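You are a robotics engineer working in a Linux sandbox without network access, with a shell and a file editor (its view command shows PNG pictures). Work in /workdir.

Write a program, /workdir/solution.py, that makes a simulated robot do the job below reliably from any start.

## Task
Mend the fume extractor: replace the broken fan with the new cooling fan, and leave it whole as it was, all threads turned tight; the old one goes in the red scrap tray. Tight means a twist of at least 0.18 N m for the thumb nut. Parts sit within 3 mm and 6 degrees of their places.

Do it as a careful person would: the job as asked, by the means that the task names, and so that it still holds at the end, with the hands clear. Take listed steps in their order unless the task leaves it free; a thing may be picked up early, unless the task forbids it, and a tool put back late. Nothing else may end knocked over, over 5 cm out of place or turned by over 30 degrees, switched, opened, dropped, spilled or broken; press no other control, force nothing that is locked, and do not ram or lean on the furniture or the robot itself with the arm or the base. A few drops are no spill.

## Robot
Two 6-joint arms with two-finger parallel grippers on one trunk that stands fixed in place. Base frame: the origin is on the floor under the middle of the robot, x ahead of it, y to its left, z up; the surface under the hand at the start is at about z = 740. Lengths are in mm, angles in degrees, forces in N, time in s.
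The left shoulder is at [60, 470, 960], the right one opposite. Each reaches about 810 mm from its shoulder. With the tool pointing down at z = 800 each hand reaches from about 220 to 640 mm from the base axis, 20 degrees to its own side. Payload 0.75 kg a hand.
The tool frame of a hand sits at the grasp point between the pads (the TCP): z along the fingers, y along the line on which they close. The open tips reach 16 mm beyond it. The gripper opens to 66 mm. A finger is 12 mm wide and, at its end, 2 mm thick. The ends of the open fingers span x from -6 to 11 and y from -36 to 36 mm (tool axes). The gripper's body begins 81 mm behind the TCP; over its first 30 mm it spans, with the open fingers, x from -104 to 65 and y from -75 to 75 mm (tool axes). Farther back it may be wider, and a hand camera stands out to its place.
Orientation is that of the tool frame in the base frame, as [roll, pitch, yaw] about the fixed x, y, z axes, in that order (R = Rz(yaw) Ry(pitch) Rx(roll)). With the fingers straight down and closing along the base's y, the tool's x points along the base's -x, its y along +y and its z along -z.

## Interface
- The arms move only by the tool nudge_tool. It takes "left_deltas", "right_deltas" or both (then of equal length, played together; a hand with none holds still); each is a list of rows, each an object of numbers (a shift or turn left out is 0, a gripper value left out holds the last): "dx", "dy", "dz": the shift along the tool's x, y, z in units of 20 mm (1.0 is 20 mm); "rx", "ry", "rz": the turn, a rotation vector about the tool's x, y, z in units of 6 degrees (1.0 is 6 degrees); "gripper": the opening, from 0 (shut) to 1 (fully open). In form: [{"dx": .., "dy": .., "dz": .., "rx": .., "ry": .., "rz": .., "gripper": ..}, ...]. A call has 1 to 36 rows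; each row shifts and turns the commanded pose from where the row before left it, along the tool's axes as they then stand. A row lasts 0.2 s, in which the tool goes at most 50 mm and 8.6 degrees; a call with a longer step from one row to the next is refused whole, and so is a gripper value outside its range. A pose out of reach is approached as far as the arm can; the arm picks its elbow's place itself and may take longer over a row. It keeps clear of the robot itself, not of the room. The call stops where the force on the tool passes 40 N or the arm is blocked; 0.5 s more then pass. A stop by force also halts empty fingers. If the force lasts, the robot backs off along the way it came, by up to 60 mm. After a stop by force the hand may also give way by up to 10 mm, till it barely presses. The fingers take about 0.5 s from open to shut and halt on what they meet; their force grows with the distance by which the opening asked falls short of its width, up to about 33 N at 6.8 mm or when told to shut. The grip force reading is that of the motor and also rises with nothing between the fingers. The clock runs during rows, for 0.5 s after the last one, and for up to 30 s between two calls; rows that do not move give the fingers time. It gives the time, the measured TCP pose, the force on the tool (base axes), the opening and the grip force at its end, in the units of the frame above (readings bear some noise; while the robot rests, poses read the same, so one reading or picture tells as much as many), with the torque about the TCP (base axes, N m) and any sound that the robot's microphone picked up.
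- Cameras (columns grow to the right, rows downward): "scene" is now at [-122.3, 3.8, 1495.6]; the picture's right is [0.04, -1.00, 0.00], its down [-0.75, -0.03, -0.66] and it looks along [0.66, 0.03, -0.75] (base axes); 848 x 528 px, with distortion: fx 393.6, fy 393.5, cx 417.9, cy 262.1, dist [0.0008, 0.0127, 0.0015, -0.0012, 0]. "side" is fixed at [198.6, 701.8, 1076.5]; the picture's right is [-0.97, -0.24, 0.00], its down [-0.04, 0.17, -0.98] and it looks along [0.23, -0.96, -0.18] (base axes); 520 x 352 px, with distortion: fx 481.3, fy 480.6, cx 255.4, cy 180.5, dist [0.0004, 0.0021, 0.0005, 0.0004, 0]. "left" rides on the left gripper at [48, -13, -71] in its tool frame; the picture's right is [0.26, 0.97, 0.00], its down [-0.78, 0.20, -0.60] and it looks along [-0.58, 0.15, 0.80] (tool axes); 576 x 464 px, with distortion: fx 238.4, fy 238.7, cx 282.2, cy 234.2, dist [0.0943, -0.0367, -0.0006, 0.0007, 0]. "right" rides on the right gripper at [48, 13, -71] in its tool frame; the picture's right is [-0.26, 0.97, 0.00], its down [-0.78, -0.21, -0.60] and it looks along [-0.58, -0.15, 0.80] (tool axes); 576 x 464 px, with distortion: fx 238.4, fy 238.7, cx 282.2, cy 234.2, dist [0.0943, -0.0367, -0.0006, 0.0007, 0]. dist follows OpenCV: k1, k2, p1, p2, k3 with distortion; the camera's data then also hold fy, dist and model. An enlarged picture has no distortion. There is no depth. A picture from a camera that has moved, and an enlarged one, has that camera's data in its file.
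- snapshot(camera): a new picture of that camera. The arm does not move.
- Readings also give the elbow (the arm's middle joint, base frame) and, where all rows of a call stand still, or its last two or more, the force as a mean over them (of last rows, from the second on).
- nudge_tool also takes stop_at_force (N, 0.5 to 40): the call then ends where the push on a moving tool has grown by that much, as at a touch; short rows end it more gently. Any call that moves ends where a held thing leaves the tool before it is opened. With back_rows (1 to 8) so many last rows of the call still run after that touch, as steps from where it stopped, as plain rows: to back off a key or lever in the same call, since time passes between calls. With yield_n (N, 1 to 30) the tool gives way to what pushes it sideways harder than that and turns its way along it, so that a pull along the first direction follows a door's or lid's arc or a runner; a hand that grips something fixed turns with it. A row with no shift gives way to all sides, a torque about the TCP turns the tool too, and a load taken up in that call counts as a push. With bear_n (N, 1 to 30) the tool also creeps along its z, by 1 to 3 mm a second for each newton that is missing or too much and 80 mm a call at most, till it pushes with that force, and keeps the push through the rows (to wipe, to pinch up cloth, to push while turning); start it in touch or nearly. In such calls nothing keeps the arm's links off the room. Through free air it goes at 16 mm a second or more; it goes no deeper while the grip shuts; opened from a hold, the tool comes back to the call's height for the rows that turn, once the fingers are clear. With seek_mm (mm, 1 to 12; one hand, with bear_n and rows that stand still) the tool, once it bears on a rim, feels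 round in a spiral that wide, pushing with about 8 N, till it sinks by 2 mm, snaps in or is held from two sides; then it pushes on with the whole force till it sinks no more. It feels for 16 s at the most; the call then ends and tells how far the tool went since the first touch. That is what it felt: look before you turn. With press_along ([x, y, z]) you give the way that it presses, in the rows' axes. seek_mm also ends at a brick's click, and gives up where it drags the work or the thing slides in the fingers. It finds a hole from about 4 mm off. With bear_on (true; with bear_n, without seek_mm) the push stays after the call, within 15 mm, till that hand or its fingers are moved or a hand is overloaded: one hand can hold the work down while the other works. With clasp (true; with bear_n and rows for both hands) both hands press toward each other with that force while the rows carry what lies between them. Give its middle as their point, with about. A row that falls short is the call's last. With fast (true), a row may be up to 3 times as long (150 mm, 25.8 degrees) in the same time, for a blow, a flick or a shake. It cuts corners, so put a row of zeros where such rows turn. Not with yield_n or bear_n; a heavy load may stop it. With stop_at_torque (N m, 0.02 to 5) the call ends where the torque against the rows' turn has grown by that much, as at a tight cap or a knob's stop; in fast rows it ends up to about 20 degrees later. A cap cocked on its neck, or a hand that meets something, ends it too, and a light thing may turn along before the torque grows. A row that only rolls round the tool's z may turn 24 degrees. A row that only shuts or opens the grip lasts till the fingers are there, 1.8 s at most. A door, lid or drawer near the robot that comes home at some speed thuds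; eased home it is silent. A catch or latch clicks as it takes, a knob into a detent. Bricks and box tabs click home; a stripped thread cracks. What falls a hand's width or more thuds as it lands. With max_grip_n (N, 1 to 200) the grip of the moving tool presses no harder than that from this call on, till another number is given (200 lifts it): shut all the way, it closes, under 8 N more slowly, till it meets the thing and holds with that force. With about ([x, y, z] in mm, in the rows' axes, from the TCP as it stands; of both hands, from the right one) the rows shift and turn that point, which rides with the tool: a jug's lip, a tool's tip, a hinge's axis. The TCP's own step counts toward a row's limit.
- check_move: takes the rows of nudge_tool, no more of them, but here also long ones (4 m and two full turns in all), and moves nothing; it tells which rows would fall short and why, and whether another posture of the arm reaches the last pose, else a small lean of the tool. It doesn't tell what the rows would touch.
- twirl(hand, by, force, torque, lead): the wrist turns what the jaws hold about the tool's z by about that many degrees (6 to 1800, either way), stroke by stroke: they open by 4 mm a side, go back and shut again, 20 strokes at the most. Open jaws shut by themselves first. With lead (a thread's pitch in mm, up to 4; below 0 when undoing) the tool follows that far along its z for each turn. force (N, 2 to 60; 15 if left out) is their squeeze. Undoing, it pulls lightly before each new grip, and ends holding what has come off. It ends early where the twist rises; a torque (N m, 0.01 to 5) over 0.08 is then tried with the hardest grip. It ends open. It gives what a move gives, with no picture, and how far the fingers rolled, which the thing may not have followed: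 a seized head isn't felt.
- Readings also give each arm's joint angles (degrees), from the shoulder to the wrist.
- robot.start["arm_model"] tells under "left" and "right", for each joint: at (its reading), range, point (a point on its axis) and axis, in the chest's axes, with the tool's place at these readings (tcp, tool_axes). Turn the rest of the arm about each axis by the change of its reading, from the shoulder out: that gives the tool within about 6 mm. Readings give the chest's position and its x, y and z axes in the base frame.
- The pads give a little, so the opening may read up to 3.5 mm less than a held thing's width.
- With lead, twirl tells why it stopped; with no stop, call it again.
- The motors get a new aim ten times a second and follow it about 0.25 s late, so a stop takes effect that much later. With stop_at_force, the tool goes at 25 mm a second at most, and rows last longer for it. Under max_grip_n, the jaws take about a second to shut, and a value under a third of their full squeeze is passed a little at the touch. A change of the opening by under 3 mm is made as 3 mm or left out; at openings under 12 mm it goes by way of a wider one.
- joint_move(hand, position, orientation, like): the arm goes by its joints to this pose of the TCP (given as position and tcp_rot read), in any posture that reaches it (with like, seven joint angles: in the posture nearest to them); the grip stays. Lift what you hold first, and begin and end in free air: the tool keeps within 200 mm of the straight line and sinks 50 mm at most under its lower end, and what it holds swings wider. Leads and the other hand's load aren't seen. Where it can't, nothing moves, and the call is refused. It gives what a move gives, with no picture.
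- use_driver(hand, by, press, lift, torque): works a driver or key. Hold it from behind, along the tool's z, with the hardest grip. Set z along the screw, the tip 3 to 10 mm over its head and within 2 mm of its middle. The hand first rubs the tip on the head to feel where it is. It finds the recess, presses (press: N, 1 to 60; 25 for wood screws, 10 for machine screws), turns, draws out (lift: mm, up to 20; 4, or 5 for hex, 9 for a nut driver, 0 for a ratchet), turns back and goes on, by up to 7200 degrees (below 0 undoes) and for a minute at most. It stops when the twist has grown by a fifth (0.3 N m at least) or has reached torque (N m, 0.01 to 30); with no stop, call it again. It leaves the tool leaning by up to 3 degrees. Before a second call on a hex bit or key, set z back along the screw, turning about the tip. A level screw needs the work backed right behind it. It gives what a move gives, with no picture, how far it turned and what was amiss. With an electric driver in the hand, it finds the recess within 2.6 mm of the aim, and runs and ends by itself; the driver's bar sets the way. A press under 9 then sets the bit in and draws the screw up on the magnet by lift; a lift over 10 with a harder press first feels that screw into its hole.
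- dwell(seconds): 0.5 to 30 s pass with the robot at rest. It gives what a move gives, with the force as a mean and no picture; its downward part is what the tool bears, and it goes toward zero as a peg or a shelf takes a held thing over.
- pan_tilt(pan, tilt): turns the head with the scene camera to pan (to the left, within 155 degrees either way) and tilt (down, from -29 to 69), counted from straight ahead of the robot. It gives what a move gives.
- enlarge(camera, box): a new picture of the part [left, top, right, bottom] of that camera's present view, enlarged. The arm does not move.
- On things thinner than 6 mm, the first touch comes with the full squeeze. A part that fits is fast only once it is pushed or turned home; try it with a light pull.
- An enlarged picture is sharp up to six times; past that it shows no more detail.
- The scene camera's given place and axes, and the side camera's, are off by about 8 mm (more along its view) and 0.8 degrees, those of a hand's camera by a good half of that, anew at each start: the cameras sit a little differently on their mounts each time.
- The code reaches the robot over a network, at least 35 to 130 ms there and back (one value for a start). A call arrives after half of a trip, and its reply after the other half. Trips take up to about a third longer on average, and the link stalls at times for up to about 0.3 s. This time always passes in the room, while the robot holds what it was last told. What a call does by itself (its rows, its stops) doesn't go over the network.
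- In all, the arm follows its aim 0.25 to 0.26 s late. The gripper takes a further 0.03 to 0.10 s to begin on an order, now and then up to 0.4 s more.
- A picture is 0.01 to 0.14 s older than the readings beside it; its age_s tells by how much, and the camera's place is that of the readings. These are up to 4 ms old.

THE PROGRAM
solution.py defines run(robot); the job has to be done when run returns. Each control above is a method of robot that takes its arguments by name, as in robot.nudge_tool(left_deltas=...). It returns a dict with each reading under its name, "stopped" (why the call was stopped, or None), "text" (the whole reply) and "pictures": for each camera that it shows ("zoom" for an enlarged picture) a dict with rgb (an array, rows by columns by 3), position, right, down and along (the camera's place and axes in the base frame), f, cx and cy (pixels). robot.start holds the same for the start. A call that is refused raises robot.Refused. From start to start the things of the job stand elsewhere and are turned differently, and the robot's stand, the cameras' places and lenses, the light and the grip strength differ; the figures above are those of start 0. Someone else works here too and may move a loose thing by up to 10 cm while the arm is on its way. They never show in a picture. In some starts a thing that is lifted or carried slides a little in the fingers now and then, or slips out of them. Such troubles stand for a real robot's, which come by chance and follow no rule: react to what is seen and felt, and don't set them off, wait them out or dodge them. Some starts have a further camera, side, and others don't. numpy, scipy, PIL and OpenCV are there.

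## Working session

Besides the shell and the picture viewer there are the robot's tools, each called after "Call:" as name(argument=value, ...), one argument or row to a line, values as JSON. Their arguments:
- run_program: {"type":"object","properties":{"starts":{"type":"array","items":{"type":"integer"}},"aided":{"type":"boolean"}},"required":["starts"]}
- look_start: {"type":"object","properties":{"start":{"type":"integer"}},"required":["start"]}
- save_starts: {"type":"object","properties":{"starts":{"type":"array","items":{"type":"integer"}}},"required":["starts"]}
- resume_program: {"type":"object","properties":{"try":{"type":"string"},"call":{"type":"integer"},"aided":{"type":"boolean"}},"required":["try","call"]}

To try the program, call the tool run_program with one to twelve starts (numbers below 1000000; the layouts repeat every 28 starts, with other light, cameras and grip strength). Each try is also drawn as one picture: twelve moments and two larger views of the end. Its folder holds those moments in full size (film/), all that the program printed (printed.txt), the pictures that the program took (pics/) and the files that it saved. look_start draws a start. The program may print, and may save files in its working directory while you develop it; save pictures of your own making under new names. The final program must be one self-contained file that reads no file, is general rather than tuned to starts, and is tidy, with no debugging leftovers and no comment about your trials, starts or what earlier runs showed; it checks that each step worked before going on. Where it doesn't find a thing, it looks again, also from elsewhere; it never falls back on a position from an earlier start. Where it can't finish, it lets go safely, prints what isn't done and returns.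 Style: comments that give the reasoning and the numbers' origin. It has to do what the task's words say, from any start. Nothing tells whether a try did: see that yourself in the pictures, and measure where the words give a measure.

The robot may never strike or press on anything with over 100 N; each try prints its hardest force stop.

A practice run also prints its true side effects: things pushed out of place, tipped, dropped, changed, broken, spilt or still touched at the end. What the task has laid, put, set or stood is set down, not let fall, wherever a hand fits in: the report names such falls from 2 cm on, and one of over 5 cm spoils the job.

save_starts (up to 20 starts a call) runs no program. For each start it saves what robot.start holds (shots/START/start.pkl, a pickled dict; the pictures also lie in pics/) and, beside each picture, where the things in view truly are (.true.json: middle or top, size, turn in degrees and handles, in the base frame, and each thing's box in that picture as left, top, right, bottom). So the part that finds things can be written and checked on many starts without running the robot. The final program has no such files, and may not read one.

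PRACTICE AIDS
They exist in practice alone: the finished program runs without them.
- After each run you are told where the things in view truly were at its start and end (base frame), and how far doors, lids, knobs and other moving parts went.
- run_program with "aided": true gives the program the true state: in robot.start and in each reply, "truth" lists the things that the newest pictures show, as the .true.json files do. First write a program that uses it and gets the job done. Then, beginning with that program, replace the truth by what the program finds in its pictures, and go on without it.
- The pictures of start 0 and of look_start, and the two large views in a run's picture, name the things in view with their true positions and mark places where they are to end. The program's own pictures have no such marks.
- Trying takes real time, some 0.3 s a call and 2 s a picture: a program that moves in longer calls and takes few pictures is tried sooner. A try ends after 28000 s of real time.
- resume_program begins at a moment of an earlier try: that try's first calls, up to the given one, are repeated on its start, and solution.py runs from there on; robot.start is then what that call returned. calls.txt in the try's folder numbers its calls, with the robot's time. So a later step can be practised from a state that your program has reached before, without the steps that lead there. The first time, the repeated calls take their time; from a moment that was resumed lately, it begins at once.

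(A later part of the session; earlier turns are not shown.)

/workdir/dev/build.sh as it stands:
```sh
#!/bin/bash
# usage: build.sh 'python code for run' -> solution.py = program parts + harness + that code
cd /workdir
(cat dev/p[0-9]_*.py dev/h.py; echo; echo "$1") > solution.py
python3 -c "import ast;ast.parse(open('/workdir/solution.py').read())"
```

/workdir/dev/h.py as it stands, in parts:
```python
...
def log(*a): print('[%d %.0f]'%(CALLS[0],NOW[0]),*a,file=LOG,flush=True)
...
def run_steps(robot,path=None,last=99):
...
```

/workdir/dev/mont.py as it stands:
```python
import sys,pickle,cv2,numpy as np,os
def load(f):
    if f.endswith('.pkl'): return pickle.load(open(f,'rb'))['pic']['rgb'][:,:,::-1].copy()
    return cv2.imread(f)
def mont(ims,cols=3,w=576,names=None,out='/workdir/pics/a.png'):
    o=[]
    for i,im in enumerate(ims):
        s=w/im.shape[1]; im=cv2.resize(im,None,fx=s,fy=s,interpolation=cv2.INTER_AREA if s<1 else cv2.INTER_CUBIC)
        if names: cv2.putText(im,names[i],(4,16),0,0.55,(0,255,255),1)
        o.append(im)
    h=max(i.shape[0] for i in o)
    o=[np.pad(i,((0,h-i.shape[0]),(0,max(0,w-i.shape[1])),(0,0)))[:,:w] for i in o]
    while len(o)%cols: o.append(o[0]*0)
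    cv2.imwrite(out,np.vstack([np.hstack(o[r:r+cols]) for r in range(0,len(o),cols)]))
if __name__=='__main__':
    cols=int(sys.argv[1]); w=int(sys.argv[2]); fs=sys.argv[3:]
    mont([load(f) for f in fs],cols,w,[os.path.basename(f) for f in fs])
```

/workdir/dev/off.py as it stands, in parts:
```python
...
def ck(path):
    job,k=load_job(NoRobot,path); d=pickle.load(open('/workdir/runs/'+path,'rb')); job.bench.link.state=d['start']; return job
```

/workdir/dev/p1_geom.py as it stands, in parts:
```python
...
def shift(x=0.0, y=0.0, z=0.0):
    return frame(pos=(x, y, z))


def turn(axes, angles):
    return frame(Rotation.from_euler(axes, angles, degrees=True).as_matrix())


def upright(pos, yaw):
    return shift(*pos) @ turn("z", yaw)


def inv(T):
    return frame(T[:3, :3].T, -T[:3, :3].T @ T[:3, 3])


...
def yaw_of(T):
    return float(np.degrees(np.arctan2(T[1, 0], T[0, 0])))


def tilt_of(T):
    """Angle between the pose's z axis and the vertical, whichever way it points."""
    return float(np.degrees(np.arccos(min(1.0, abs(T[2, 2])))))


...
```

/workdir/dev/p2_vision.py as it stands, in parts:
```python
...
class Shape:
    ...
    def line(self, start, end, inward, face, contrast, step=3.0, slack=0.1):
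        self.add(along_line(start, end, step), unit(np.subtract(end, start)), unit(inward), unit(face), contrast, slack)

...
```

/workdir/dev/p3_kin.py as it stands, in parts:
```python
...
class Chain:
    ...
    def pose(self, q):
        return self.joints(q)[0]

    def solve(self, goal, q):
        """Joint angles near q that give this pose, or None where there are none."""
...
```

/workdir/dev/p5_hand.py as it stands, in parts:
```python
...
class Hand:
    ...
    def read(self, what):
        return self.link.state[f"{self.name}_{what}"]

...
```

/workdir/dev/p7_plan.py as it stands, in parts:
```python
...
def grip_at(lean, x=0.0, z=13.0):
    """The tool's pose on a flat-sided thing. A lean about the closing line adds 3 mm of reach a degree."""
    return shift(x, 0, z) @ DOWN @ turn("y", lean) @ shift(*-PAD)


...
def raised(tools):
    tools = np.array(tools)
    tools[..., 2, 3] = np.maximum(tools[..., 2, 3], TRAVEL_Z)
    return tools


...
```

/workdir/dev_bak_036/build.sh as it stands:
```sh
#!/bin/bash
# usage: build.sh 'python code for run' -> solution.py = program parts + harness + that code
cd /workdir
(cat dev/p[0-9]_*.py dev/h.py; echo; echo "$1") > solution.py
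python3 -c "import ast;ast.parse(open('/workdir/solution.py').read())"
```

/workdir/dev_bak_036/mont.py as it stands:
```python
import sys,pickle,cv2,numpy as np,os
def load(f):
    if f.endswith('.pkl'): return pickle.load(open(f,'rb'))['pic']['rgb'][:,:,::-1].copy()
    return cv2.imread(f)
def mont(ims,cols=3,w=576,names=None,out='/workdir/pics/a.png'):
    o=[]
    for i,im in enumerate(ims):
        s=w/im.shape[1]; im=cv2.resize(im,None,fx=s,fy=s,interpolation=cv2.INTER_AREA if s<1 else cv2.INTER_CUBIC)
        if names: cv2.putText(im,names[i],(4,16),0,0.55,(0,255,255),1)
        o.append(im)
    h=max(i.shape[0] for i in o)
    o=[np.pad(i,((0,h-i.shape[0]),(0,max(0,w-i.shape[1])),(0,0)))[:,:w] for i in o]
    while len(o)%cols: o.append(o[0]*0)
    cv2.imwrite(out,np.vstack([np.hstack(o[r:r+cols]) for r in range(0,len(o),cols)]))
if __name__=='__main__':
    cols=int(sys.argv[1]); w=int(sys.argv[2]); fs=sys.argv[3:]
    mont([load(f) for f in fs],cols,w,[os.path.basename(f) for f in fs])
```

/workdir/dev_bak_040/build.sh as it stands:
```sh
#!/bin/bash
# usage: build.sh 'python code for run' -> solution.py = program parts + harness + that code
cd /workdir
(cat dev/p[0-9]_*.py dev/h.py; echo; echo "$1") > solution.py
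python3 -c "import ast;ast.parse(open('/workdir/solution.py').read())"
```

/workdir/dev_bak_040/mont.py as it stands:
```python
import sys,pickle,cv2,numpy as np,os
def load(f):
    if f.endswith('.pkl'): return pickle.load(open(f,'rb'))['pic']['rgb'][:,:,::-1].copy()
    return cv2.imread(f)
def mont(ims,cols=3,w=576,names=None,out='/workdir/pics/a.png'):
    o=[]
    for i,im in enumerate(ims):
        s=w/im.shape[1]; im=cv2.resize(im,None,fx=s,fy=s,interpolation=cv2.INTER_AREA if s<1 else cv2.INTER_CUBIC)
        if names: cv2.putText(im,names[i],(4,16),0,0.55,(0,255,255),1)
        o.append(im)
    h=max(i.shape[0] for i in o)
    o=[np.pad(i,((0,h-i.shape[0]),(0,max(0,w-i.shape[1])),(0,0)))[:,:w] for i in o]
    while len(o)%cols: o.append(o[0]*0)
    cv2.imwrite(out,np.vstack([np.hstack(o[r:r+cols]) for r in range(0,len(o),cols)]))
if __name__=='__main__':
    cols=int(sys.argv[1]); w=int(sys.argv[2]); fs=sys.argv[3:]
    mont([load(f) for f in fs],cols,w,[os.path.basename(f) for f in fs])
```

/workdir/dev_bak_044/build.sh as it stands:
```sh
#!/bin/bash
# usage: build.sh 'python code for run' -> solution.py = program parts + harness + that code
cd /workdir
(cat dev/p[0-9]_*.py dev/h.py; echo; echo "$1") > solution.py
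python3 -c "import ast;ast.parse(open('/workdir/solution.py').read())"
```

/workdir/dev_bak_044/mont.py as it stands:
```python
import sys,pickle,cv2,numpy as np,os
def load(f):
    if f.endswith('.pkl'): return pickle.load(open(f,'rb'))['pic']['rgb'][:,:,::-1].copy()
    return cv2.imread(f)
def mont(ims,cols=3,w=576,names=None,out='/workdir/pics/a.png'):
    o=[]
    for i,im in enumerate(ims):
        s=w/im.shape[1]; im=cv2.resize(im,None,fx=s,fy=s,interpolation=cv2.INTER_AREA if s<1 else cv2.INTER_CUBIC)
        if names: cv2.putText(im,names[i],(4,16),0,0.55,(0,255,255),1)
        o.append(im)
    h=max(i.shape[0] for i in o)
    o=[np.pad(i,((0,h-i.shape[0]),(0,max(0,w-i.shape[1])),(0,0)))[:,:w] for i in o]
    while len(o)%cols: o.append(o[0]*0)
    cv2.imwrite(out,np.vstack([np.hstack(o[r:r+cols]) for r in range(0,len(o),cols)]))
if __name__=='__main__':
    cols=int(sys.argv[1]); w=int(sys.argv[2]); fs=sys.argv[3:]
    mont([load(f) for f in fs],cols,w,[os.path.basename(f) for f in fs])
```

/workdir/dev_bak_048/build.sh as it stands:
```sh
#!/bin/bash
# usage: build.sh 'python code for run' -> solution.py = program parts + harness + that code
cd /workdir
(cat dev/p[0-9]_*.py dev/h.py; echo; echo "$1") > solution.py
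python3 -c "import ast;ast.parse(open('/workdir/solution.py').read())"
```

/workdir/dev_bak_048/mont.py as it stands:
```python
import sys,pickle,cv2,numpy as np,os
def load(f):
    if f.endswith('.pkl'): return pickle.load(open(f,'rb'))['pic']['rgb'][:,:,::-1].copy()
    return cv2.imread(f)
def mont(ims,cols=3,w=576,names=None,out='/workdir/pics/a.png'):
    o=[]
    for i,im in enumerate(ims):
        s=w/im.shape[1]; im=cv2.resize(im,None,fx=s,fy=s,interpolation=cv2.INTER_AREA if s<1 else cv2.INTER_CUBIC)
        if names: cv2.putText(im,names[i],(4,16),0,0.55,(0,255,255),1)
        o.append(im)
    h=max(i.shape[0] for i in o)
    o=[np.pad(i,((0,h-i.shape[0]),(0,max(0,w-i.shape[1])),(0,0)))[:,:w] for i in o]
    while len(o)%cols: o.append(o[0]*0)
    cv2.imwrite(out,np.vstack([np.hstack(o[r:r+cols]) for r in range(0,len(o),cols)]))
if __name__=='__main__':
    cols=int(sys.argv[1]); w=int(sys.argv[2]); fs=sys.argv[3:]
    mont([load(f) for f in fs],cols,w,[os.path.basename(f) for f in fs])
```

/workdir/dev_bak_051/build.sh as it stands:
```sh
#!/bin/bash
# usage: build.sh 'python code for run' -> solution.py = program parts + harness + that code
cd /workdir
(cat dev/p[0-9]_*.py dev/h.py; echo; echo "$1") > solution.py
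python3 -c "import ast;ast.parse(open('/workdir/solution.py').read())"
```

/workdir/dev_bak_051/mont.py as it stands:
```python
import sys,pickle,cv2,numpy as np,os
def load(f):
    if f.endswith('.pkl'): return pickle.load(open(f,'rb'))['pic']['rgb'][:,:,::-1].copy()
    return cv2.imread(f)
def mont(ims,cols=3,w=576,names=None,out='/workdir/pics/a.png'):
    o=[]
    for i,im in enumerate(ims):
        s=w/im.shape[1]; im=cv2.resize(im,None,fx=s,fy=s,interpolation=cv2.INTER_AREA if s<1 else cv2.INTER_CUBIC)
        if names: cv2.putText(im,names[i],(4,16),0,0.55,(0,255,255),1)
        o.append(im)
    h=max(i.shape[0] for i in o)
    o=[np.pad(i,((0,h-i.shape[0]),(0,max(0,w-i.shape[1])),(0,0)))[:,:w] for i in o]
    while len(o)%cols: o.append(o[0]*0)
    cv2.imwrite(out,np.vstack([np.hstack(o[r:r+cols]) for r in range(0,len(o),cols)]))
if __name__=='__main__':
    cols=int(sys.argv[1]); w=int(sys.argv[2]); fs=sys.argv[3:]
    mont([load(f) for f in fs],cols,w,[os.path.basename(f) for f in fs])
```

Call:
resume_program(
  try="051_start205",
  call=199,
  aided=true,
)

```text
start 205: the program ran to its end; ended at 395 s after 3 calls; force stops 0; side effects: fx shroud is still touched; picture: runs/053_start205/film.png
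truly, at the start (base frame, mm): fume extractor base middle [343.0, -79.0, 797.0], turned -111.0 degrees; cooling fan middle [291.0, -242.0, 758.0], turned -174.0 degrees; fan shroud middle [343.0, -79.0, 800.0], turned -111.0 degrees; carbon filter middle [343.0, -79.0, 818.0], turned -111.0 degrees; intake grille middle [343.0, -79.0, 830.0], turned -111.0 degrees; thumb nut middle [366.0, -18.0, 842.0], turned -111.0 degrees; thumb nut middle [319.0, -140.0, 842.0], turned -111.0 degrees; red scrap tray top [455.0, -285.0, 752.0], turned -90.0 degrees; grey parts board middle [395.0, -40.0, 744.0], turned -90.0 degrees; fume extractor leaflet middle [665.0, -40.0, 873.0], turned -90.0 degrees; red scrap tray middle [455.0, -285.0, 763.0], turned -90.0 degrees
truly, at the end (base frame, mm): fume extractor base middle [321.0, -57.0, 797.0], turned -121.0 degrees; cooling fan middle [334.0, -35.0, 798.0], turned -121.0 degrees; cooling fan middle [308.0, -78.0, 798.0], turned -121.0 degrees; fan shroud middle [481.0, -96.0, 760.0], turned 91.0 degrees; carbon filter middle [515.0, -98.0, 778.0], turned 91.0 degrees; intake grille middle [526.0, -97.0, 781.0], turned 90.0 degrees; thumb nut middle [408.0, 100.0, 755.0], turned 180.0 degrees; thumb nut middle [405.0, -131.0, 755.0], turned -142.0 degrees; broken fan middle [445.0, -289.0, 762.0], turned -150.0 degrees; red scrap tray top [455.0, -285.0, 752.0], turned -90.0 degrees; grey parts board middle [395.0, -40.0, 744.0], turned -90.0 degrees; fume extractor leaflet middle [665.0, -40.0, 873.0], turned -90.0 degrees; red scrap tray middle [455.0, -285.0, 763.0], turned -90.0 degrees; orange cloth middle [604.0, 427.0, 766.0], its own corners [[490.0, 469.0, 741.0], [630.0, 443.0, 741.0], [746.0, 349.0, 741.0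], [548.0, 468.0, 800.0]], 19% lying open; power board leaflet middle [879.0, -260.0, 873.0], turned -90.0 degrees
{'right_position': [500.1, -99.3, 788.4], 'right_tcp_rot': [178.3, -10.7, 87.7], 'right_wrist_force': [-9.5, -11.1, 27.1], 'right_torque': [-0.33, 1.15, 0.36], 'right_finger_gap': 65.9, 'right_finger_force': 0.0, 'right_joint angles': [37.6, 51.0, 0.0, 62.1, 8.3, 58.9, 126.3], 'right_elbow': [274.1, -304.8, 1102.0], "right joints allow a turn about the tool's z of": [40.0, -300.0]} t_joint angles: [37.6, 51.0, 0.0, 62.1, 8.3, 58.9, 126.3]
right_elbow: [274.1, -304.8, 1102.0]
right joints allow a turn about the tool's z of: [40.0, -300.0]
chest position: [-0.7, -0.1, 960.0]
chest axes: [[1.0, 0.0, 0.0006], [0.0, 1.0, 0.0001], [-0.0006, -0.0001, 1.0]]
head pan, tilt: [0.1, 48.0]
[('fan shroud', [481.0, -96.0, 760.0], 91.0, 0), ('carbon filter', [514.0, -98.0, 778.0], 91.0, 72), ('intake grille', [525.0, -97.0, 781.0], 90.0, 72)]
```

Call:
resume_program(
  try="051_start205",
  call=200,
  aided=true,
)

```text
start 205: the program ran to its end; ended at 396 s after 3 calls; force stops 0; side effects: fx shroud is still touched; picture: runs/054_start205/film.png
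truly, at the start (base frame, mm): fume extractor base middle [343.0, -79.0, 797.0], turned -111.0 degrees; cooling fan middle [291.0, -242.0, 758.0], turned -174.0 degrees; fan shroud middle [343.0, -79.0, 800.0], turned -111.0 degrees; carbon filter middle [343.0, -79.0, 818.0], turned -111.0 degrees; intake grille middle [343.0, -79.0, 830.0], turned -111.0 degrees; thumb nut middle [366.0, -18.0, 842.0], turned -111.0 degrees; thumb nut middle [319.0, -140.0, 842.0], turned -111.0 degrees; red scrap tray top [455.0, -285.0, 752.0], turned -90.0 degrees; grey parts board middle [395.0, -40.0, 744.0], turned -90.0 degrees; fume extractor leaflet middle [665.0, -40.0, 873.0], turned -90.0 degrees; red scrap tray middle [455.0, -285.0, 763.0], turned -90.0 degrees
truly, at the end (base frame, mm): fume extractor base middle [321.0, -57.0, 797.0], turned -121.0 degrees; cooling fan middle [334.0, -35.0, 798.0], turned -121.0 degrees; cooling fan middle [308.0, -78.0, 798.0], turned -121.0 degrees; fan shroud middle [481.0, -96.0, 760.0], turned 91.0 degrees; carbon filter middle [515.0, -98.0, 778.0], turned 91.0 degrees; intake grille middle [527.0, -97.0, 777.0], turned 91.0 degrees; thumb nut middle [408.0, 100.0, 755.0], turned 180.0 degrees; thumb nut middle [405.0, -131.0, 755.0], turned -142.0 degrees; broken fan middle [445.0, -289.0, 762.0], turned -150.0 degrees; red scrap tray top [455.0, -285.0, 752.0], turned -90.0 degrees; grey parts board middle [395.0, -40.0, 744.0], turned -90.0 degrees; fume extractor leaflet middle [665.0, -40.0, 873.0], turned -90.0 degrees; red scrap tray middle [455.0, -285.0, 763.0], turned -90.0 degrees; orange cloth middle [604.0, 427.0, 766.0], its own corners [[490.0, 469.0, 741.0], [630.0, 443.0, 741.0], [746.0, 349.0, 741.0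], [548.0, 468.0, 800.0]], 19% lying open; power board leaflet middle [879.0, -260.0, 873.0], turned -90.0 degrees
{'right_position': [500.2, -99.2, 788.4], 'right_tcp_rot': [178.3, -10.7, 87.7], 'right_wrist_force': [-14.4, -15.0, 27.2], 'right_torque': [-0.23, 1.05, 0.38], 'right_finger_gap': 65.9, 'right_finger_force': 0.0, 'right_joint angles': [37.6, 51.0, 0.0, 62.1, 8.4, 58.9, 126.2], 'right_elbow': [274.1, -304.8, 1102.0], "right joints allow a turn about the tool's z of": [40.0, -300.0]} t_joint angles: [37.6, 51.0, 0.0, 62.1, 8.4, 58.9, 126.2]
right_elbow: [274.1, -304.8, 1102.0]
right joints allow a turn about the tool's z of: [40.0, -300.0]
chest position: [-0.7, -0.1, 960.0]
chest axes: [[1.0, 0.0, 0.0006], [0.0, 1.0, 0.0001], [-0.0006, -0.0001, 1.0]]
head pan, tilt: [0.1, 48.0]
[('fan shroud', [481.0, -96.0, 760.0], 91.0, 0), ('carbon filter', [515.0, -98.0, 778.0], 91.0, 72), ('intake grille', [527.0, -97.0, 777.0], 91.0, 72)]
```

```bash
cd /workdir/dev; ./build.sh 'def run(robot):
    global TRIES; TRIES=2
    run_steps(robot,None,9)'; python3 - <<'EOF'
from mont import *
import glob
fs=sorted(glob.glob('/workdir/runs/052_start205/pics/00[12]*.png'))+sorted(glob.glob('/workdir/runs/053_start205/pics/00[12]*.png')); print(fs)
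mont([load(f) for f in fs],2,640,fs)
EOF
```

```text
[]Traceback (most recent call last):
  File "<stdin>", line 4, in <module>
  File "/workdir/dev/mont.py", line 11, in mont
    h=max(i.shape[0] for i in o)
ValueError: max() iterable argument is empty
```

View /workdir/pics/a.png

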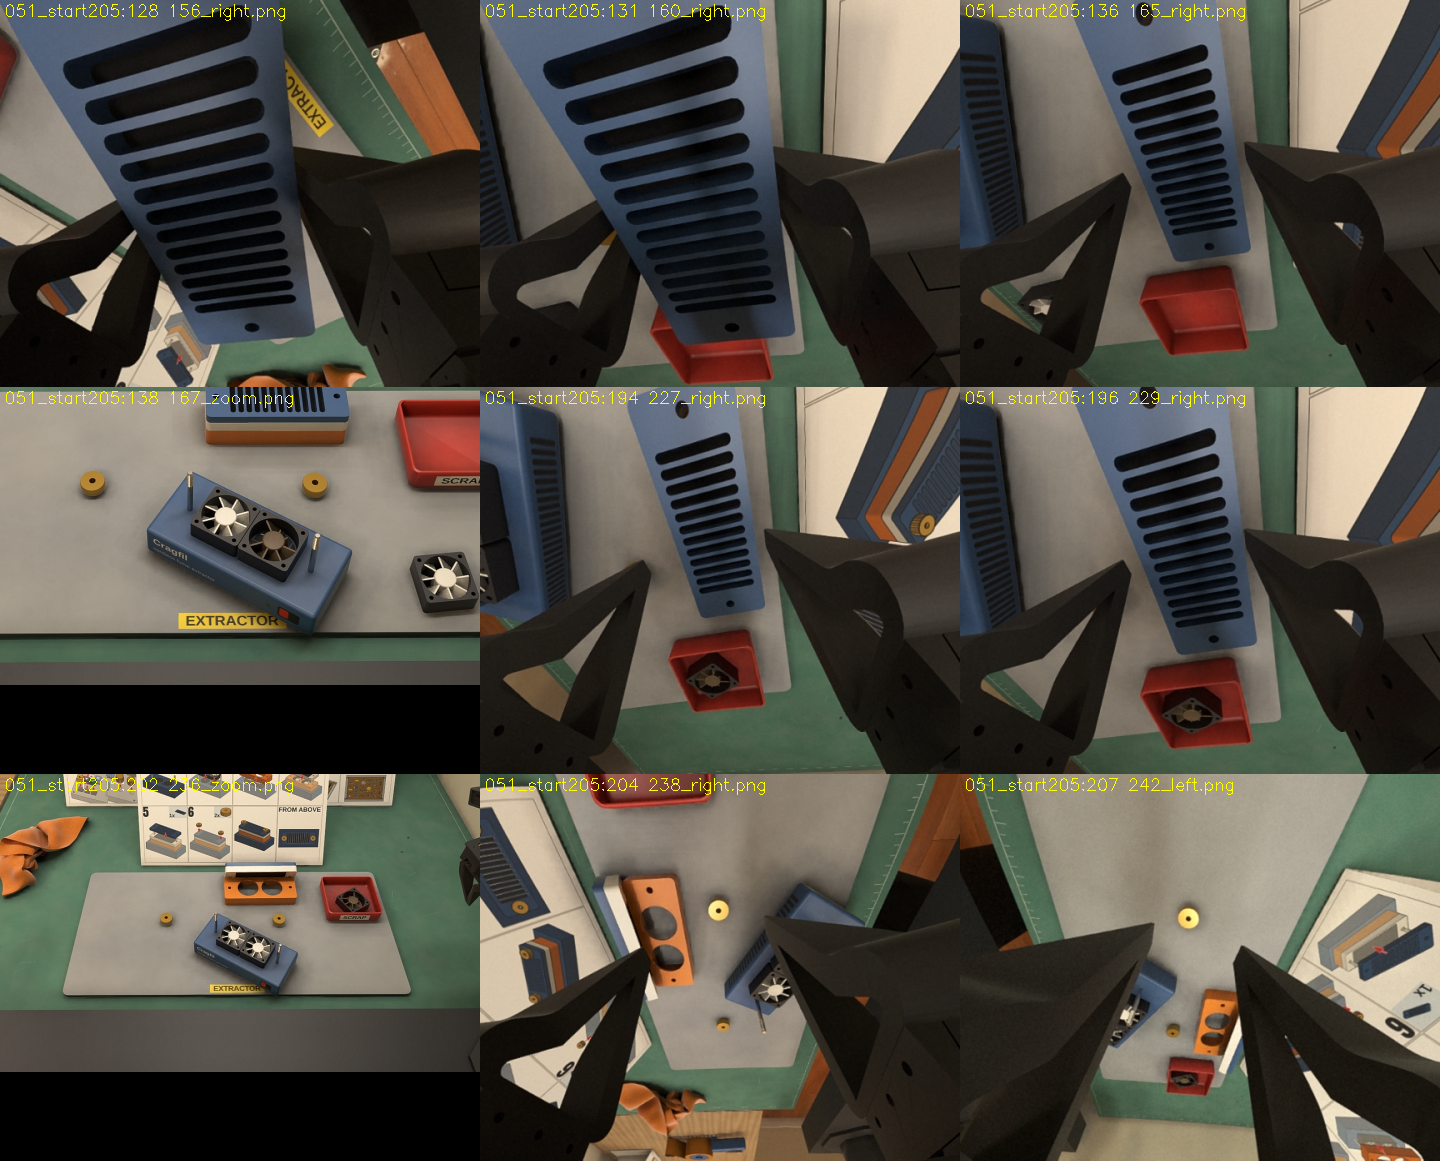

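Call:
run_program(
  starts=[205],
  aided=true,
)

```text
start 205: the program ran to its end; ended at 532 s after 226 calls; force stops 0; side effects: none; picture: runs/055_start205/film.png
truly, at the start (base frame, mm): fume extractor base middle [343.0, -79.0, 797.0], turned -111.0 degrees; cooling fan middle [291.0, -242.0, 758.0], turned -174.0 degrees; fan shroud middle [343.0, -79.0, 800.0], turned -111.0 degrees; carbon filter middle [343.0, -79.0, 818.0], turned -111.0 degrees; intake grille middle [343.0, -79.0, 830.0], turned -111.0 degrees; thumb nut middle [366.0, -18.0, 842.0], turned -111.0 degrees; thumb nut middle [319.0, -140.0, 842.0], turned -111.0 degrees; red scrap tray top [455.0, -285.0, 752.0], turned -90.0 degrees; grey parts board middle [395.0, -40.0, 744.0], turned -90.0 degrees; fume extractor leaflet middle [665.0, -40.0, 873.0], turned -90.0 degrees; red scrap tray middle [455.0, -285.0, 763.0], turned -90.0 degrees
truly, at the end (base frame, mm): fume extractor base middle [317.0, -53.0, 797.0], turned -120.0 degrees; cooling fan middle [330.0, -31.0, 798.0], turned -120.0 degrees; cooling fan middle [291.0, -242.0, 758.0], turned -174.0 degrees; fan shroud middle [336.0, 226.0, 777.0], turned -172.0 degrees; carbon filter middle [279.0, 102.0, 754.0], turned 0.0 degrees; intake grille middle [203.0, 271.0, 745.0], turned 86.0 degrees; thumb nut middle [405.0, 102.0, 755.0], turned 149.0 degrees; thumb nut middle [418.0, -136.0, 755.0], turned -96.0 degrees; broken fan middle [305.0, -75.0, 798.0], turned -120.0 degrees; red scrap tray top [455.0, -285.0, 752.0], turned -90.0 degrees; red scrap tray middle [455.0, -285.0, 763.0], turned -90.0 degrees; orange cloth middle [604.0, 427.0, 766.0], its own corners [[490.0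, 469.0, 741.0], [630.0, 443.0, 741.0], [746.0, 349.0, 741.0], [548.0, 468.0, 800.0]], 19% lying open
(136) Try 1 failed, since the cover doesn't sit in the hand as it did.
(224) Try 2 failed, since the fingers did not close on the shroud.
FAILED 4 lift off the cover 224 Trouble('2 tries failed')
extractor[327 -43 748  61] scrap[ 459 -283  748   90] new[ 294 -241  748    6] thumb[ 435 -129  748   60] thumb[416 112 748 -30] grille[340 231 733   2] filter[290 112 748 180] shroud[ 352  224  749 -172]
```

```bash
cd /workdir; grep -n "STEP 4" runs/055_start205/log.txt; awk '/STEP 4/{p=1} p' runs/055_start205/log.txt | head -70 | cut -c1-230; grep fingers runs/055_start205/log.txt | head -3; ls runs/052_start205/pics | tail -8
```

```text
274:[124 277] STEP 4 lift off the cover
[124 277] STEP 4 lift off the cover
[124 277]    choose cover ('left', 'lean -16', [array([327. , -42.9, 788. ,  60.7]), array([ 335. ,  171. ,  748. , -149.6])])
[124 277] grasp left cover
[125 282]   l 19 [66] [316.7 -51.9 897.2] F [-5.6  8.8 -0.4] Tz 0.05 gap 65.9  
[126 283]   l 2  [317.7 -52.2 888.9] F [-1.8  2.   0.4] Tz -0.03 gap 65.9  
[127 283]    fit look extractor 0.93 373 [ 0.2 -1.4 -0.9 -0.1 -0.1  0.1]
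[127 283]    err left [-0.9 -0.  -0.5  2.1  0.5  4.6] [ 8.  14.   0.6]
[128 285]   l 6  [318.1 -52.8 855.5] F [ 1.3 -1.2  2.4] Tz -0.03 gap 65.9  
[129 285]    fit look extractor 0.93 357 [-0.1  0.5 -0.2  0.1  0.  -0. ]
[129 285]    err left [-0.9 -0.  -0.5  2.   0.5  4.7] [ 8.  13.9  0.5]
[129 285]    fit measure cover 0.92 316 [-0.1 -0.6  0.1 -0.8  0.1 -0. ]
[130 288]   l 10  [318.1 -52.  803.1] F [ 1.  -0.4  3. ] Tz -0.05 gap 65.9  
[131 290]   l 2 [0] [317.6 -51.9 803.7] F [-0.5 -0.3 -0.3] Tz -0.01 gap 56.9  
[131 290] lift left
[132 294]   l 18  [317.6 -51.8 871.3] F [ 0.5 -2.4 -5.6] Tz 0.0 gap 56.9  
[133 294]    fit find_load cover 0.98 286 [ 0.2  0.5  0.8  0.  -0.1 -0. ]
[133 294]    load [-0.7  0.1 20.3] tilt 16
[133 294]    T shroud[317,-53,868]/-120/0 filter[317,-52,887]/-120/0 grille[317,-53,898]/-120/0
[133 294] set_down left
[134 302]   l 34  [322.2 154.2 899.3] F [ 3.7 -6.1 -1.3] Tz 0.1 gap 56.9  
[135 304]   l 9  [319.7 152.  792.4] F [ 1.1 -1.   0.8] Tz 0.07 gap 56.9  
[136 304]    fit find_load cover 0.07 21 [-2.4 -1.6  0.8  1.4  2.4  2.1]
[136 304]    fit find_load cover 0.06 19 [ 0.5  2.6 -0.8  0.5 -1.8 -2.1]
[136 304]    fit find_load cover 0.10 33 [-1.5  1.7  0.7  0.1  0.5  0.2]
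[136 304]    fit find_load cover 0.09 30 [ 2.3 -0.5  0.4  0.4 -3.  -1.8]
[136 304]    fit find_load cover 0.13 37 [-9.3 -9.2 -0.9 -0.1 -0.6 -0.1]
[136 304]    fit find_load cover 0.11 34 [-6.3 -6.8  1.5 -0.2 -2.3 -0.8]
[136 304]    fit find_load cover 0.09 28 [-4.3 -1.6 -1.1  1.6  1.3  1.6]
[136 304]    fit find_load cover 0.11 30 [-1.8 -1.9  0.7  0.2  2.8 -0.9]
[136 304]    fit find_load cover 0.05 16 [-1.3 -0.7 -2.1 -0.8 -2.7 -1. ]
[136 304]    fit find_load cover 0.08 22 [-0.8  1.8  0.4 -0.3  1.9 -3.3]
[136 304]    fit find_load cover 0.13 43 [ 0.9  2.6 -3.8 -0.9  0.2  5.4]
[136 304]    fit find_load cover 0.08 21 [-1.2 -1.4  0.7  0.9  0.4  0.2]
[136 304] Traceback (most recent call last):
  File "solution.py", line 2425, in logged
    try: return step()
                ~~~~^^
  File "solution.py", line 2066, in open_cover
    self.move_aside(piece)
    ~~~~~~~~~~~~~~~^^^^^^^
  File "solution.py", line 1822, in move_aside
    self.set_down(*self.pick(thing, stop, lean), stop.host, looking=stop.host is None and not thing.fallen)
    ~~~~~~~~~~~~~^^^^^^^^^^^^^^^^^^^^^^^^^^^^^^^^^^^^^^^^^^^^^^^^^^^^^^^^^^^^^^^^^^^^^^^^^^^^^^^^^^^^^^^^^^
  File "solution.py", line 2367, in g
    r=f(self,*a,**k)
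  File "solution.py", line 1833, in set_down
    bench.look(hand, host)
    ~~~~~~~~~~^^^^^^^^^^^^
  File "solution.py", line 2367, in g
    r=f(self,*a,**k)
  File "solution.py", line 1260, in look
    self.find_load(view, hand, load)
    ~~~~~~~~~~~~~~^^^^^^^^^^^^^^^^^^
  File "solution.py", line 2367, in g
    r=f(self,*a,**k)
  File "solution.py", line 1237, in find_load
    raise Trouble(f"the {load.name} doesn't sit in the hand as it did")
<run_path>.Trouble: the cover doesn't sit in the hand as it did

[136 304] stand_back
[136 304] lift left
[137 313]   l 28  [321.5 151.4 899.6] F [-0.1 -0.3 -3.8] Tz -0.04 gap 56.9  
[138 318]   l 22  [301.4 408.8 977. ] F [ 5.2 -1.4 -0.6] Tz 0.0 gap 56.9  
[139 318]    fit find_load cover 0.11 31 [ 0.6 -1.2 -0.1 -0.4 -1.6 -0.4]
[139 318]    fit find_load cover 0.12 38 [-0.6 -2.7 -0.5 -0.7  0.3  1.1]
[139 318]    fit find_load cover 0.10 33 [-2.2  1.4  1.1  0.3  2.1  1.2]
[139 318]    fit find_load cover 0.13 39 [-9.6 -6.2 -1.7  1.4  1.2 -0.3]
[139 318]    fit find_load cover 0.12 36 [-3.9 -8.9 -0.3  0.5 -1.4 -0.2]
[139 318]    fit find_load cover 0.07 24 [-1.3  0.6 -2.6  0.1  0.5  0.4]
[139 318]    fit find_load cover 0.11 32 [-4.   4.   2.7 -0.1 -0.8 -0. ]
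[10 14]    fingers None [ 45.1 -11.6 -60.7 -31.2 -24.2  72.1]
[14 21]    fingers None [ 49.3  16.2 -74.1 -25.5 -33.1 100. ]
    raise Trouble(f"the fingers did not close on the {thing.name}")
234_zoom.json
234_zoom.png
235_right.json
235_right.png
236_side.json
236_side.png
```

```bash
cd /workdir/dev; python3 - <<'EOF'
from mont import *
import glob
fs=['/workdir/runs/052_start205/pics/'+n for n in ('234_zoom.png','235_right.png','236_side.png')]+sorted(glob.glob('/workdir/runs/053_start205/pics/*.png'),key=lambda x:int(x.split('/')[-1].split('_')[0]))[-3:]
g=sorted([x for x in glob.glob('/workdir/runs/055_start205/pics/*.png') if '/000_' not in x],key=lambda x:int(x.split('/')[-1].split('_')[0]))
k=0;idx={}
for l in open('/workdir/runs/055_start205/calls.txt'):
    w=l.split()
    if w[3] in('snapshot','enlarge'): idx[int(w[0])]=k; k+=1
fs+=[g[idx[c]] for c in (133,136,139)]
mont([load(f) for f in fs],3,480,[f[14:] for f in fs])
EOF
```

```text
(no output)
```

View /workdir/pics/a.png

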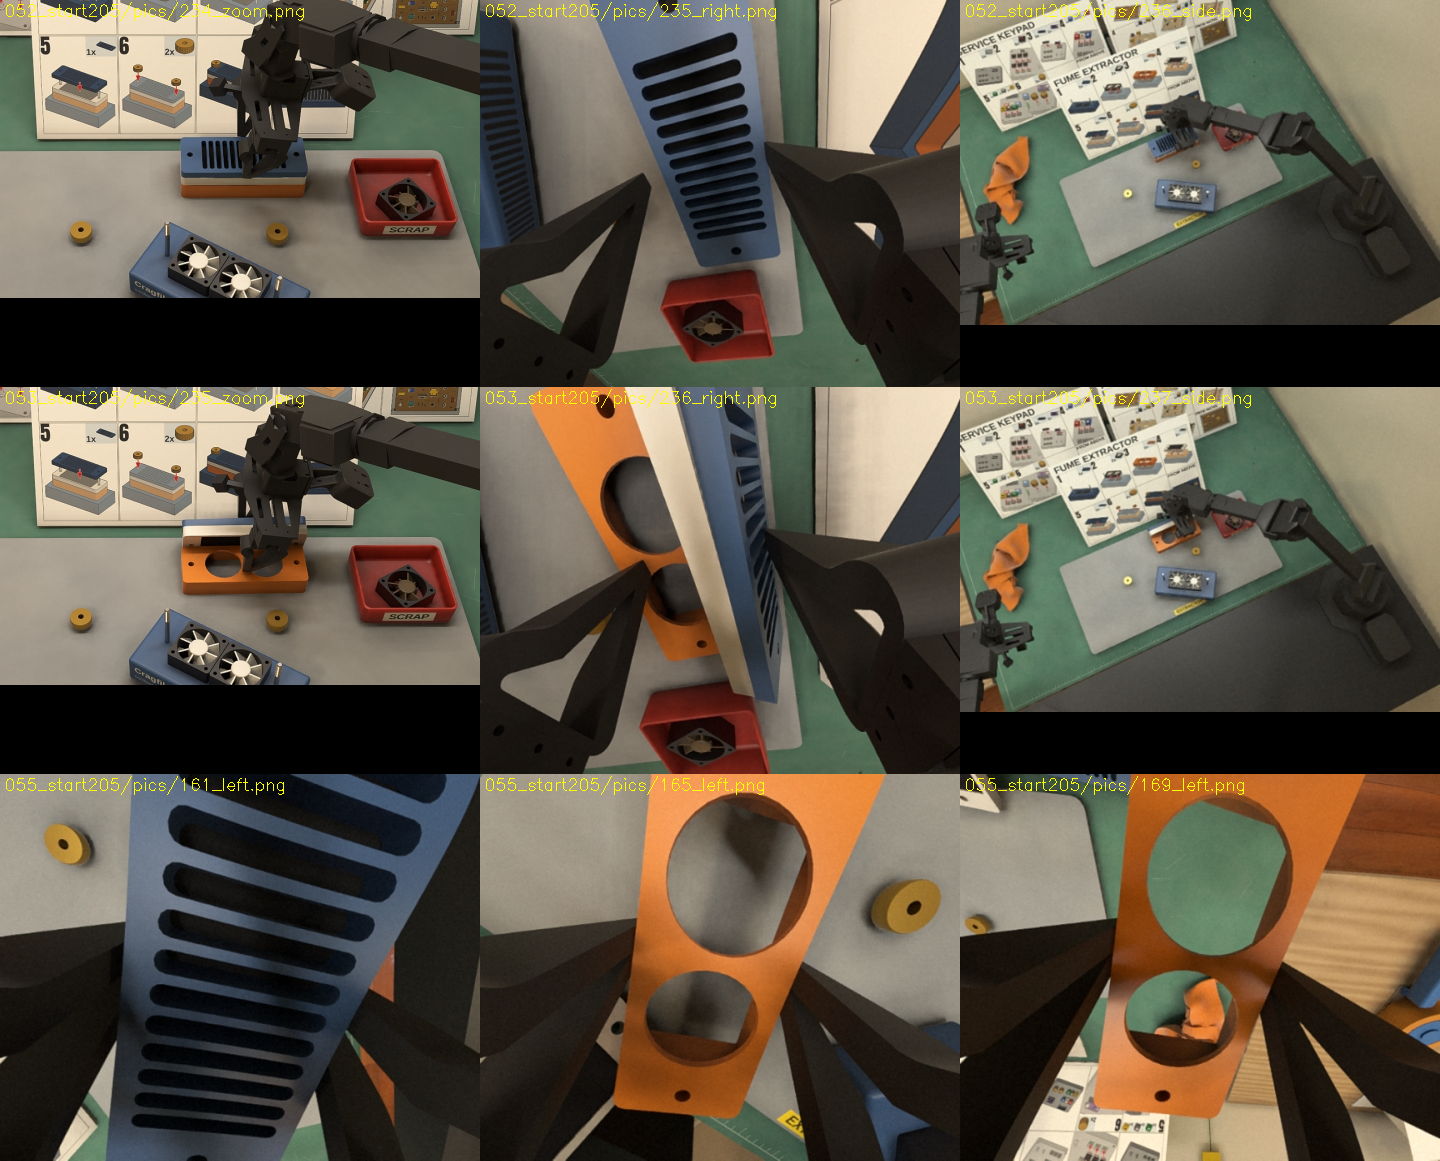

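```bash
cd /workdir/dev; cat off.py; cat > t40.py <<'EOF'
exec(open('/workdir/dev/off.py').read())
job=ck('055_start205/ck4.pk'); b=job.bench; h=b.left
g=grip_at(-16)
for gg in (g, turn('z',180)@g):
  A=raised(upright((327,-42.9,788),60.7)@gg); B=raised(upright((335,171,748),-149.6)@gg)
  try:
    qa,qb=h.solve(A),h.solve(B); path=h.line(qa,qb,20)
    print(qa,qb,len(path))
    print([int(tilt_of(shift(*h.error[6:])@h.chain.pose(q+np.degrees(h.error[:6]))@inv(gg))) for q in path])
  except Trouble as e: print(e)
print(h.chain.range)
EOF
python3 t40.py; grep " T " ../runs/055_start205/log.txt | grep -i "filter\|grille" | tail -12 | cut -c1-200; cat p3_kin.py; sed -n 40,86p p1_geom.py
```

```text
# offline: load a checkpoint without a robot
import glob,os
os.chdir('/tmp')
exec(''.join(open(f).read() for f in sorted(glob.glob('/workdir/dev/p[0-9]_*.py')))+open('/workdir/dev/h.py').read())
class NoRobot: start=None
def ck(path):
    job,k=load_job(NoRobot,path); d=pickle.load(open('/workdir/runs/'+path,'rb')); job.bench.link.state=d['start']; return job
the left hand can't reach [327. -43. 900.]
[ 60.1  46.6  49.8  12.3  76.  -67.4] [ 58.1  16.  102.3 -20.   62.2  91.2] 22
[2, 3, 5, 7, 8, 9, 10, 11, 11, 11, 12, 11, 11, 10, 10, 9, 8, 6, 5, 3, 1, 0]
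[[-175.  175.]
 [-104.   70.]
 [   2.  178.]
 [-175.  175.]
 [-105.  126.]
 [-175.  175.]]
[73 154]    T base[321,-57,797]/-124/0 shroud[321,-57,800]/-124/0 filter[321,-57,818]/-124/0 grille[321,-57,830]/-124/0 nut[357,-4,842]/-124/0 nut[286,-110,855]/51/1
[91 194]    T base[320,-57,797]/-123/0 shroud[320,-57,800]/-123/0 filter[320,-57,818]/-123/0 grille[320,-57,830]/-123/0 nut[356,-2,842]/162/0
[94 202]    T base[320,-56,797]/-123/0 filter[321,-57,818]/-123/0 grille[321,-57,830]/-123/0 nut[356,-2,843]/86/0
[99 219]    T shroud[320,-56,800]/-123/0 filter[320,-56,818]/-123/0 grille[320,-56,830]/-123/0 nut[355,-2,845]/-65/0
[106 243]    T base[318,-54,797]/-121/0 shroud[319,-55,800]/-121/0 filter[317,-54,818]/-121/0 grille[319,-55,830]/-121/0 nut[351,1,847]/55/0
[109 252]    T base[317,-53,797]/-120/0 shroud[318,-53,800]/-120/0 filter[316,-53,818]/-120/0 grille[318,-53,830]/-120/0 nut[349,4,848]/-27/0
[133 294]    T shroud[317,-53,868]/-120/0 filter[317,-52,887]/-120/0 grille[317,-53,898]/-120/0
[154 345]    T fan[330,-31,798]/-120/0 shroud[330,219,770]/-177/8 filter[205,181,810]/-18/134 grille[203,271,745]/86/0 broken[305,-75,798]/-120/0
[172 403]    T shroud[341,214,760]/-172/0 filter[204,176,810]/-10/133
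[183 442]    T filter[205,176,810]/-10/133
[190 455]    T filter[204,177,880]/-9/133
[203 477]    T filter[279,102,754]/0/180


# ----------------------------------------------------------------------------------------------
# Arm kinematics
# ----------------------------------------------------------------------------------------------


class Chain:
    """Forward and inverse kinematics of one arm, from robot.start["arm_model"]."""

    def __init__(self, model, chest):
        self.used = [k for k, (low, high) in enumerate(model["range"]) if high > low]
        self.home = np.array(model["at"], float)[self.used]
        self.range = np.array(model["range"], float)[self.used]
        self.points = apply(chest, np.array(model["point"], float)[self.used])
        self.axes = unit(np.array(model["axis"], float)[self.used] @ chest[:3, :3].T)
        axes = Rotation.from_matrix(np.array(model["tool_axes"], float).T).as_matrix()
        self.tool = chest @ frame(axes, model["tcp"])

    def joints(self, q):
        """The tool's pose, and each joint's point and axis."""
        turns = Rotation.from_rotvec(self.axes * np.radians(q - self.home)[:, None]).as_matrix()
        T, points, axes = np.eye(4), [], []
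        for rot, point, axis in zip(turns, self.points, self.axes):
            points.append(apply(T, point))
            axes.append(T[:3, :3] @ axis)
            T = T @ frame(rot, point - rot @ point)
        return T @ self.tool, np.array(points), np.array(axes)

    def pose(self, q):
        return self.joints(q)[0]

    def solve(self, goal, q):
        """Joint angles near q that give this pose, or None where there are none."""
        q = np.array(q, float)
        for _ in range(60):
            T, points, axes = self.joints(q)
            miss = np.r_[goal[:3, 3] - T[:3, 3], 200 * twist(goal @ inv(T))[3:]]
            if norm(miss) < 0.01:
                return q
            J = np.vstack([np.cross(axes, T[:3, 3] - points).T, 200 * axes.T])
            step = np.degrees(np.linalg.solve(J.T @ J + np.eye(6), J.T @ miss))
            q += step * min(1.0, 20 / max(np.abs(step).max(), 1e-9))
            q = np.clip(q, self.range[:, 0], self.range[:, 1])
        return None


def levelled(T, z):
    return upright((T[0, 3], T[1, 3], z), yaw_of(T))


def between(A, B, share):
    return frame((A @ untwist(share * twist(inv(A) @ B)))[:3, :3], A[:3, 3] + share * (B[:3, 3] - A[:3, 3]))


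def twist(T):
    """A small pose as six numbers: its shift, then its rotation vector in radians."""
    return np.r_[T[:3, 3], Rotation.from_matrix(T[:3, :3]).as_rotvec()]


def untwist(v):
    return frame(Rotation.from_rotvec(v[3:]).as_matrix(), v[:3])


def yaw_of(T):
    return float(np.degrees(np.arctan2(T[1, 0], T[0, 0])))


def tilt_of(T):
    """Angle between the pose's z axis and the vertical, whichever way it points."""
    return float(np.degrees(np.arccos(min(1.0, abs(T[2, 2])))))


def angle_of(T):
    return float(np.degrees(np.linalg.norm(twist(T)[3:])))


def near(A, B, distance, angle):
    return norm(A[:3, 3] - B[:3, 3]) < distance and angle_of(inv(A) @ B) < angle


def wrap(angle, period=360.0):
    return (angle + period / 2) % period - period / 2


def norm(v):
    return float(np.linalg.norm(v))


def unit(v):
    v = np.asarray(v, float)
    return v / np.maximum(np.linalg.norm(v, axis=-1, keepdims=True), 1e-9)
```

```bash
cd /workdir/dev; cat > x5.txt <<'EOF'
def run(robot):
    global TRIES; TRIES=1
    play=Hand.play
    def p(self,path,opening=None,**o):
        t=JOB[0].bench.load(self)
        if t is not None and len(path)>20:
            for q in path:
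                T=shift(*self.error[6:])@self.chain.pose(q-SAG+np.degrees(self.error[:6]))@t.local
                log('      q',q,T[:3,3],'tilt %.0f yaw %.0f'%(tilt_of(T),yaw_of(T)))
        return play(self,path,opening,**o)
    Hand.play=p
    run_steps(robot,'055_start205/ck4.pk',5)
EOF
./build.sh "$(cat x5.txt)"
```

```text
(no output)
```

Call:
resume_program(
  try="055_start205",
  call=124,
  aided=true,
)

```text
start 205: the program ran to its end; ended at 345 s after 29 calls; force stops 0; side effects: none; picture: runs/056_start205/film.png
truly, at the start (base frame, mm): fume extractor base middle [343.0, -79.0, 797.0], turned -111.0 degrees; cooling fan middle [291.0, -242.0, 758.0], turned -174.0 degrees; fan shroud middle [343.0, -79.0, 800.0], turned -111.0 degrees; carbon filter middle [343.0, -79.0, 818.0], turned -111.0 degrees; intake grille middle [343.0, -79.0, 830.0], turned -111.0 degrees; thumb nut middle [366.0, -18.0, 842.0], turned -111.0 degrees; thumb nut middle [319.0, -140.0, 842.0], turned -111.0 degrees; red scrap tray top [455.0, -285.0, 752.0], turned -90.0 degrees; grey parts board middle [395.0, -40.0, 744.0], turned -90.0 degrees; fume extractor leaflet middle [665.0, -40.0, 873.0], turned -90.0 degrees; red scrap tray middle [455.0, -285.0, 763.0], turned -90.0 degrees
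truly, at the end (base frame, mm): fume extractor base middle [317.0, -53.0, 797.0], turned -120.0 degrees; cooling fan middle [330.0, -31.0, 798.0], turned -120.0 degrees; cooling fan middle [291.0, -242.0, 758.0], turned -174.0 degrees; fan shroud middle [445.0, 219.0, 760.0], turned -180.0 degrees; carbon filter middle [402.0, 216.0, 778.0], turned -175.0 degrees; intake grille middle [277.0, 239.0, 777.0], turned -165.0 degrees; thumb nut middle [405.0, 102.0, 755.0], turned 149.0 degrees; thumb nut middle [418.0, -136.0, 755.0], turned -96.0 degrees; broken fan middle [305.0, -75.0, 798.0], turned -120.0 degrees; red scrap tray top [455.0, -285.0, 752.0], turned -90.0 degrees; red scrap tray middle [455.0, -285.0, 763.0], turned -90.0 degrees; orange cloth middle [604.0, 427.0, 766.0], its own corners [[490.0, 469.0, 741.0], [630.0, 443.0, 741.0], [746.0, 349.0, 741.0], [548.0, 468.0, 800.0]], 19% lying open
(136) Try 1 failed, since the cover doesn't sit in the hand as it did.
FAILED 4 lift off the cover 136 Trouble('1 tries failed')
extractor[327 -43 748  61] scrap[ 459 -283  748   90] cover[ 335  171  774 -150] new[ 294 -241  748    6] thumb[ 435 -129  748   60] thumb[416 112 748 -30]
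```

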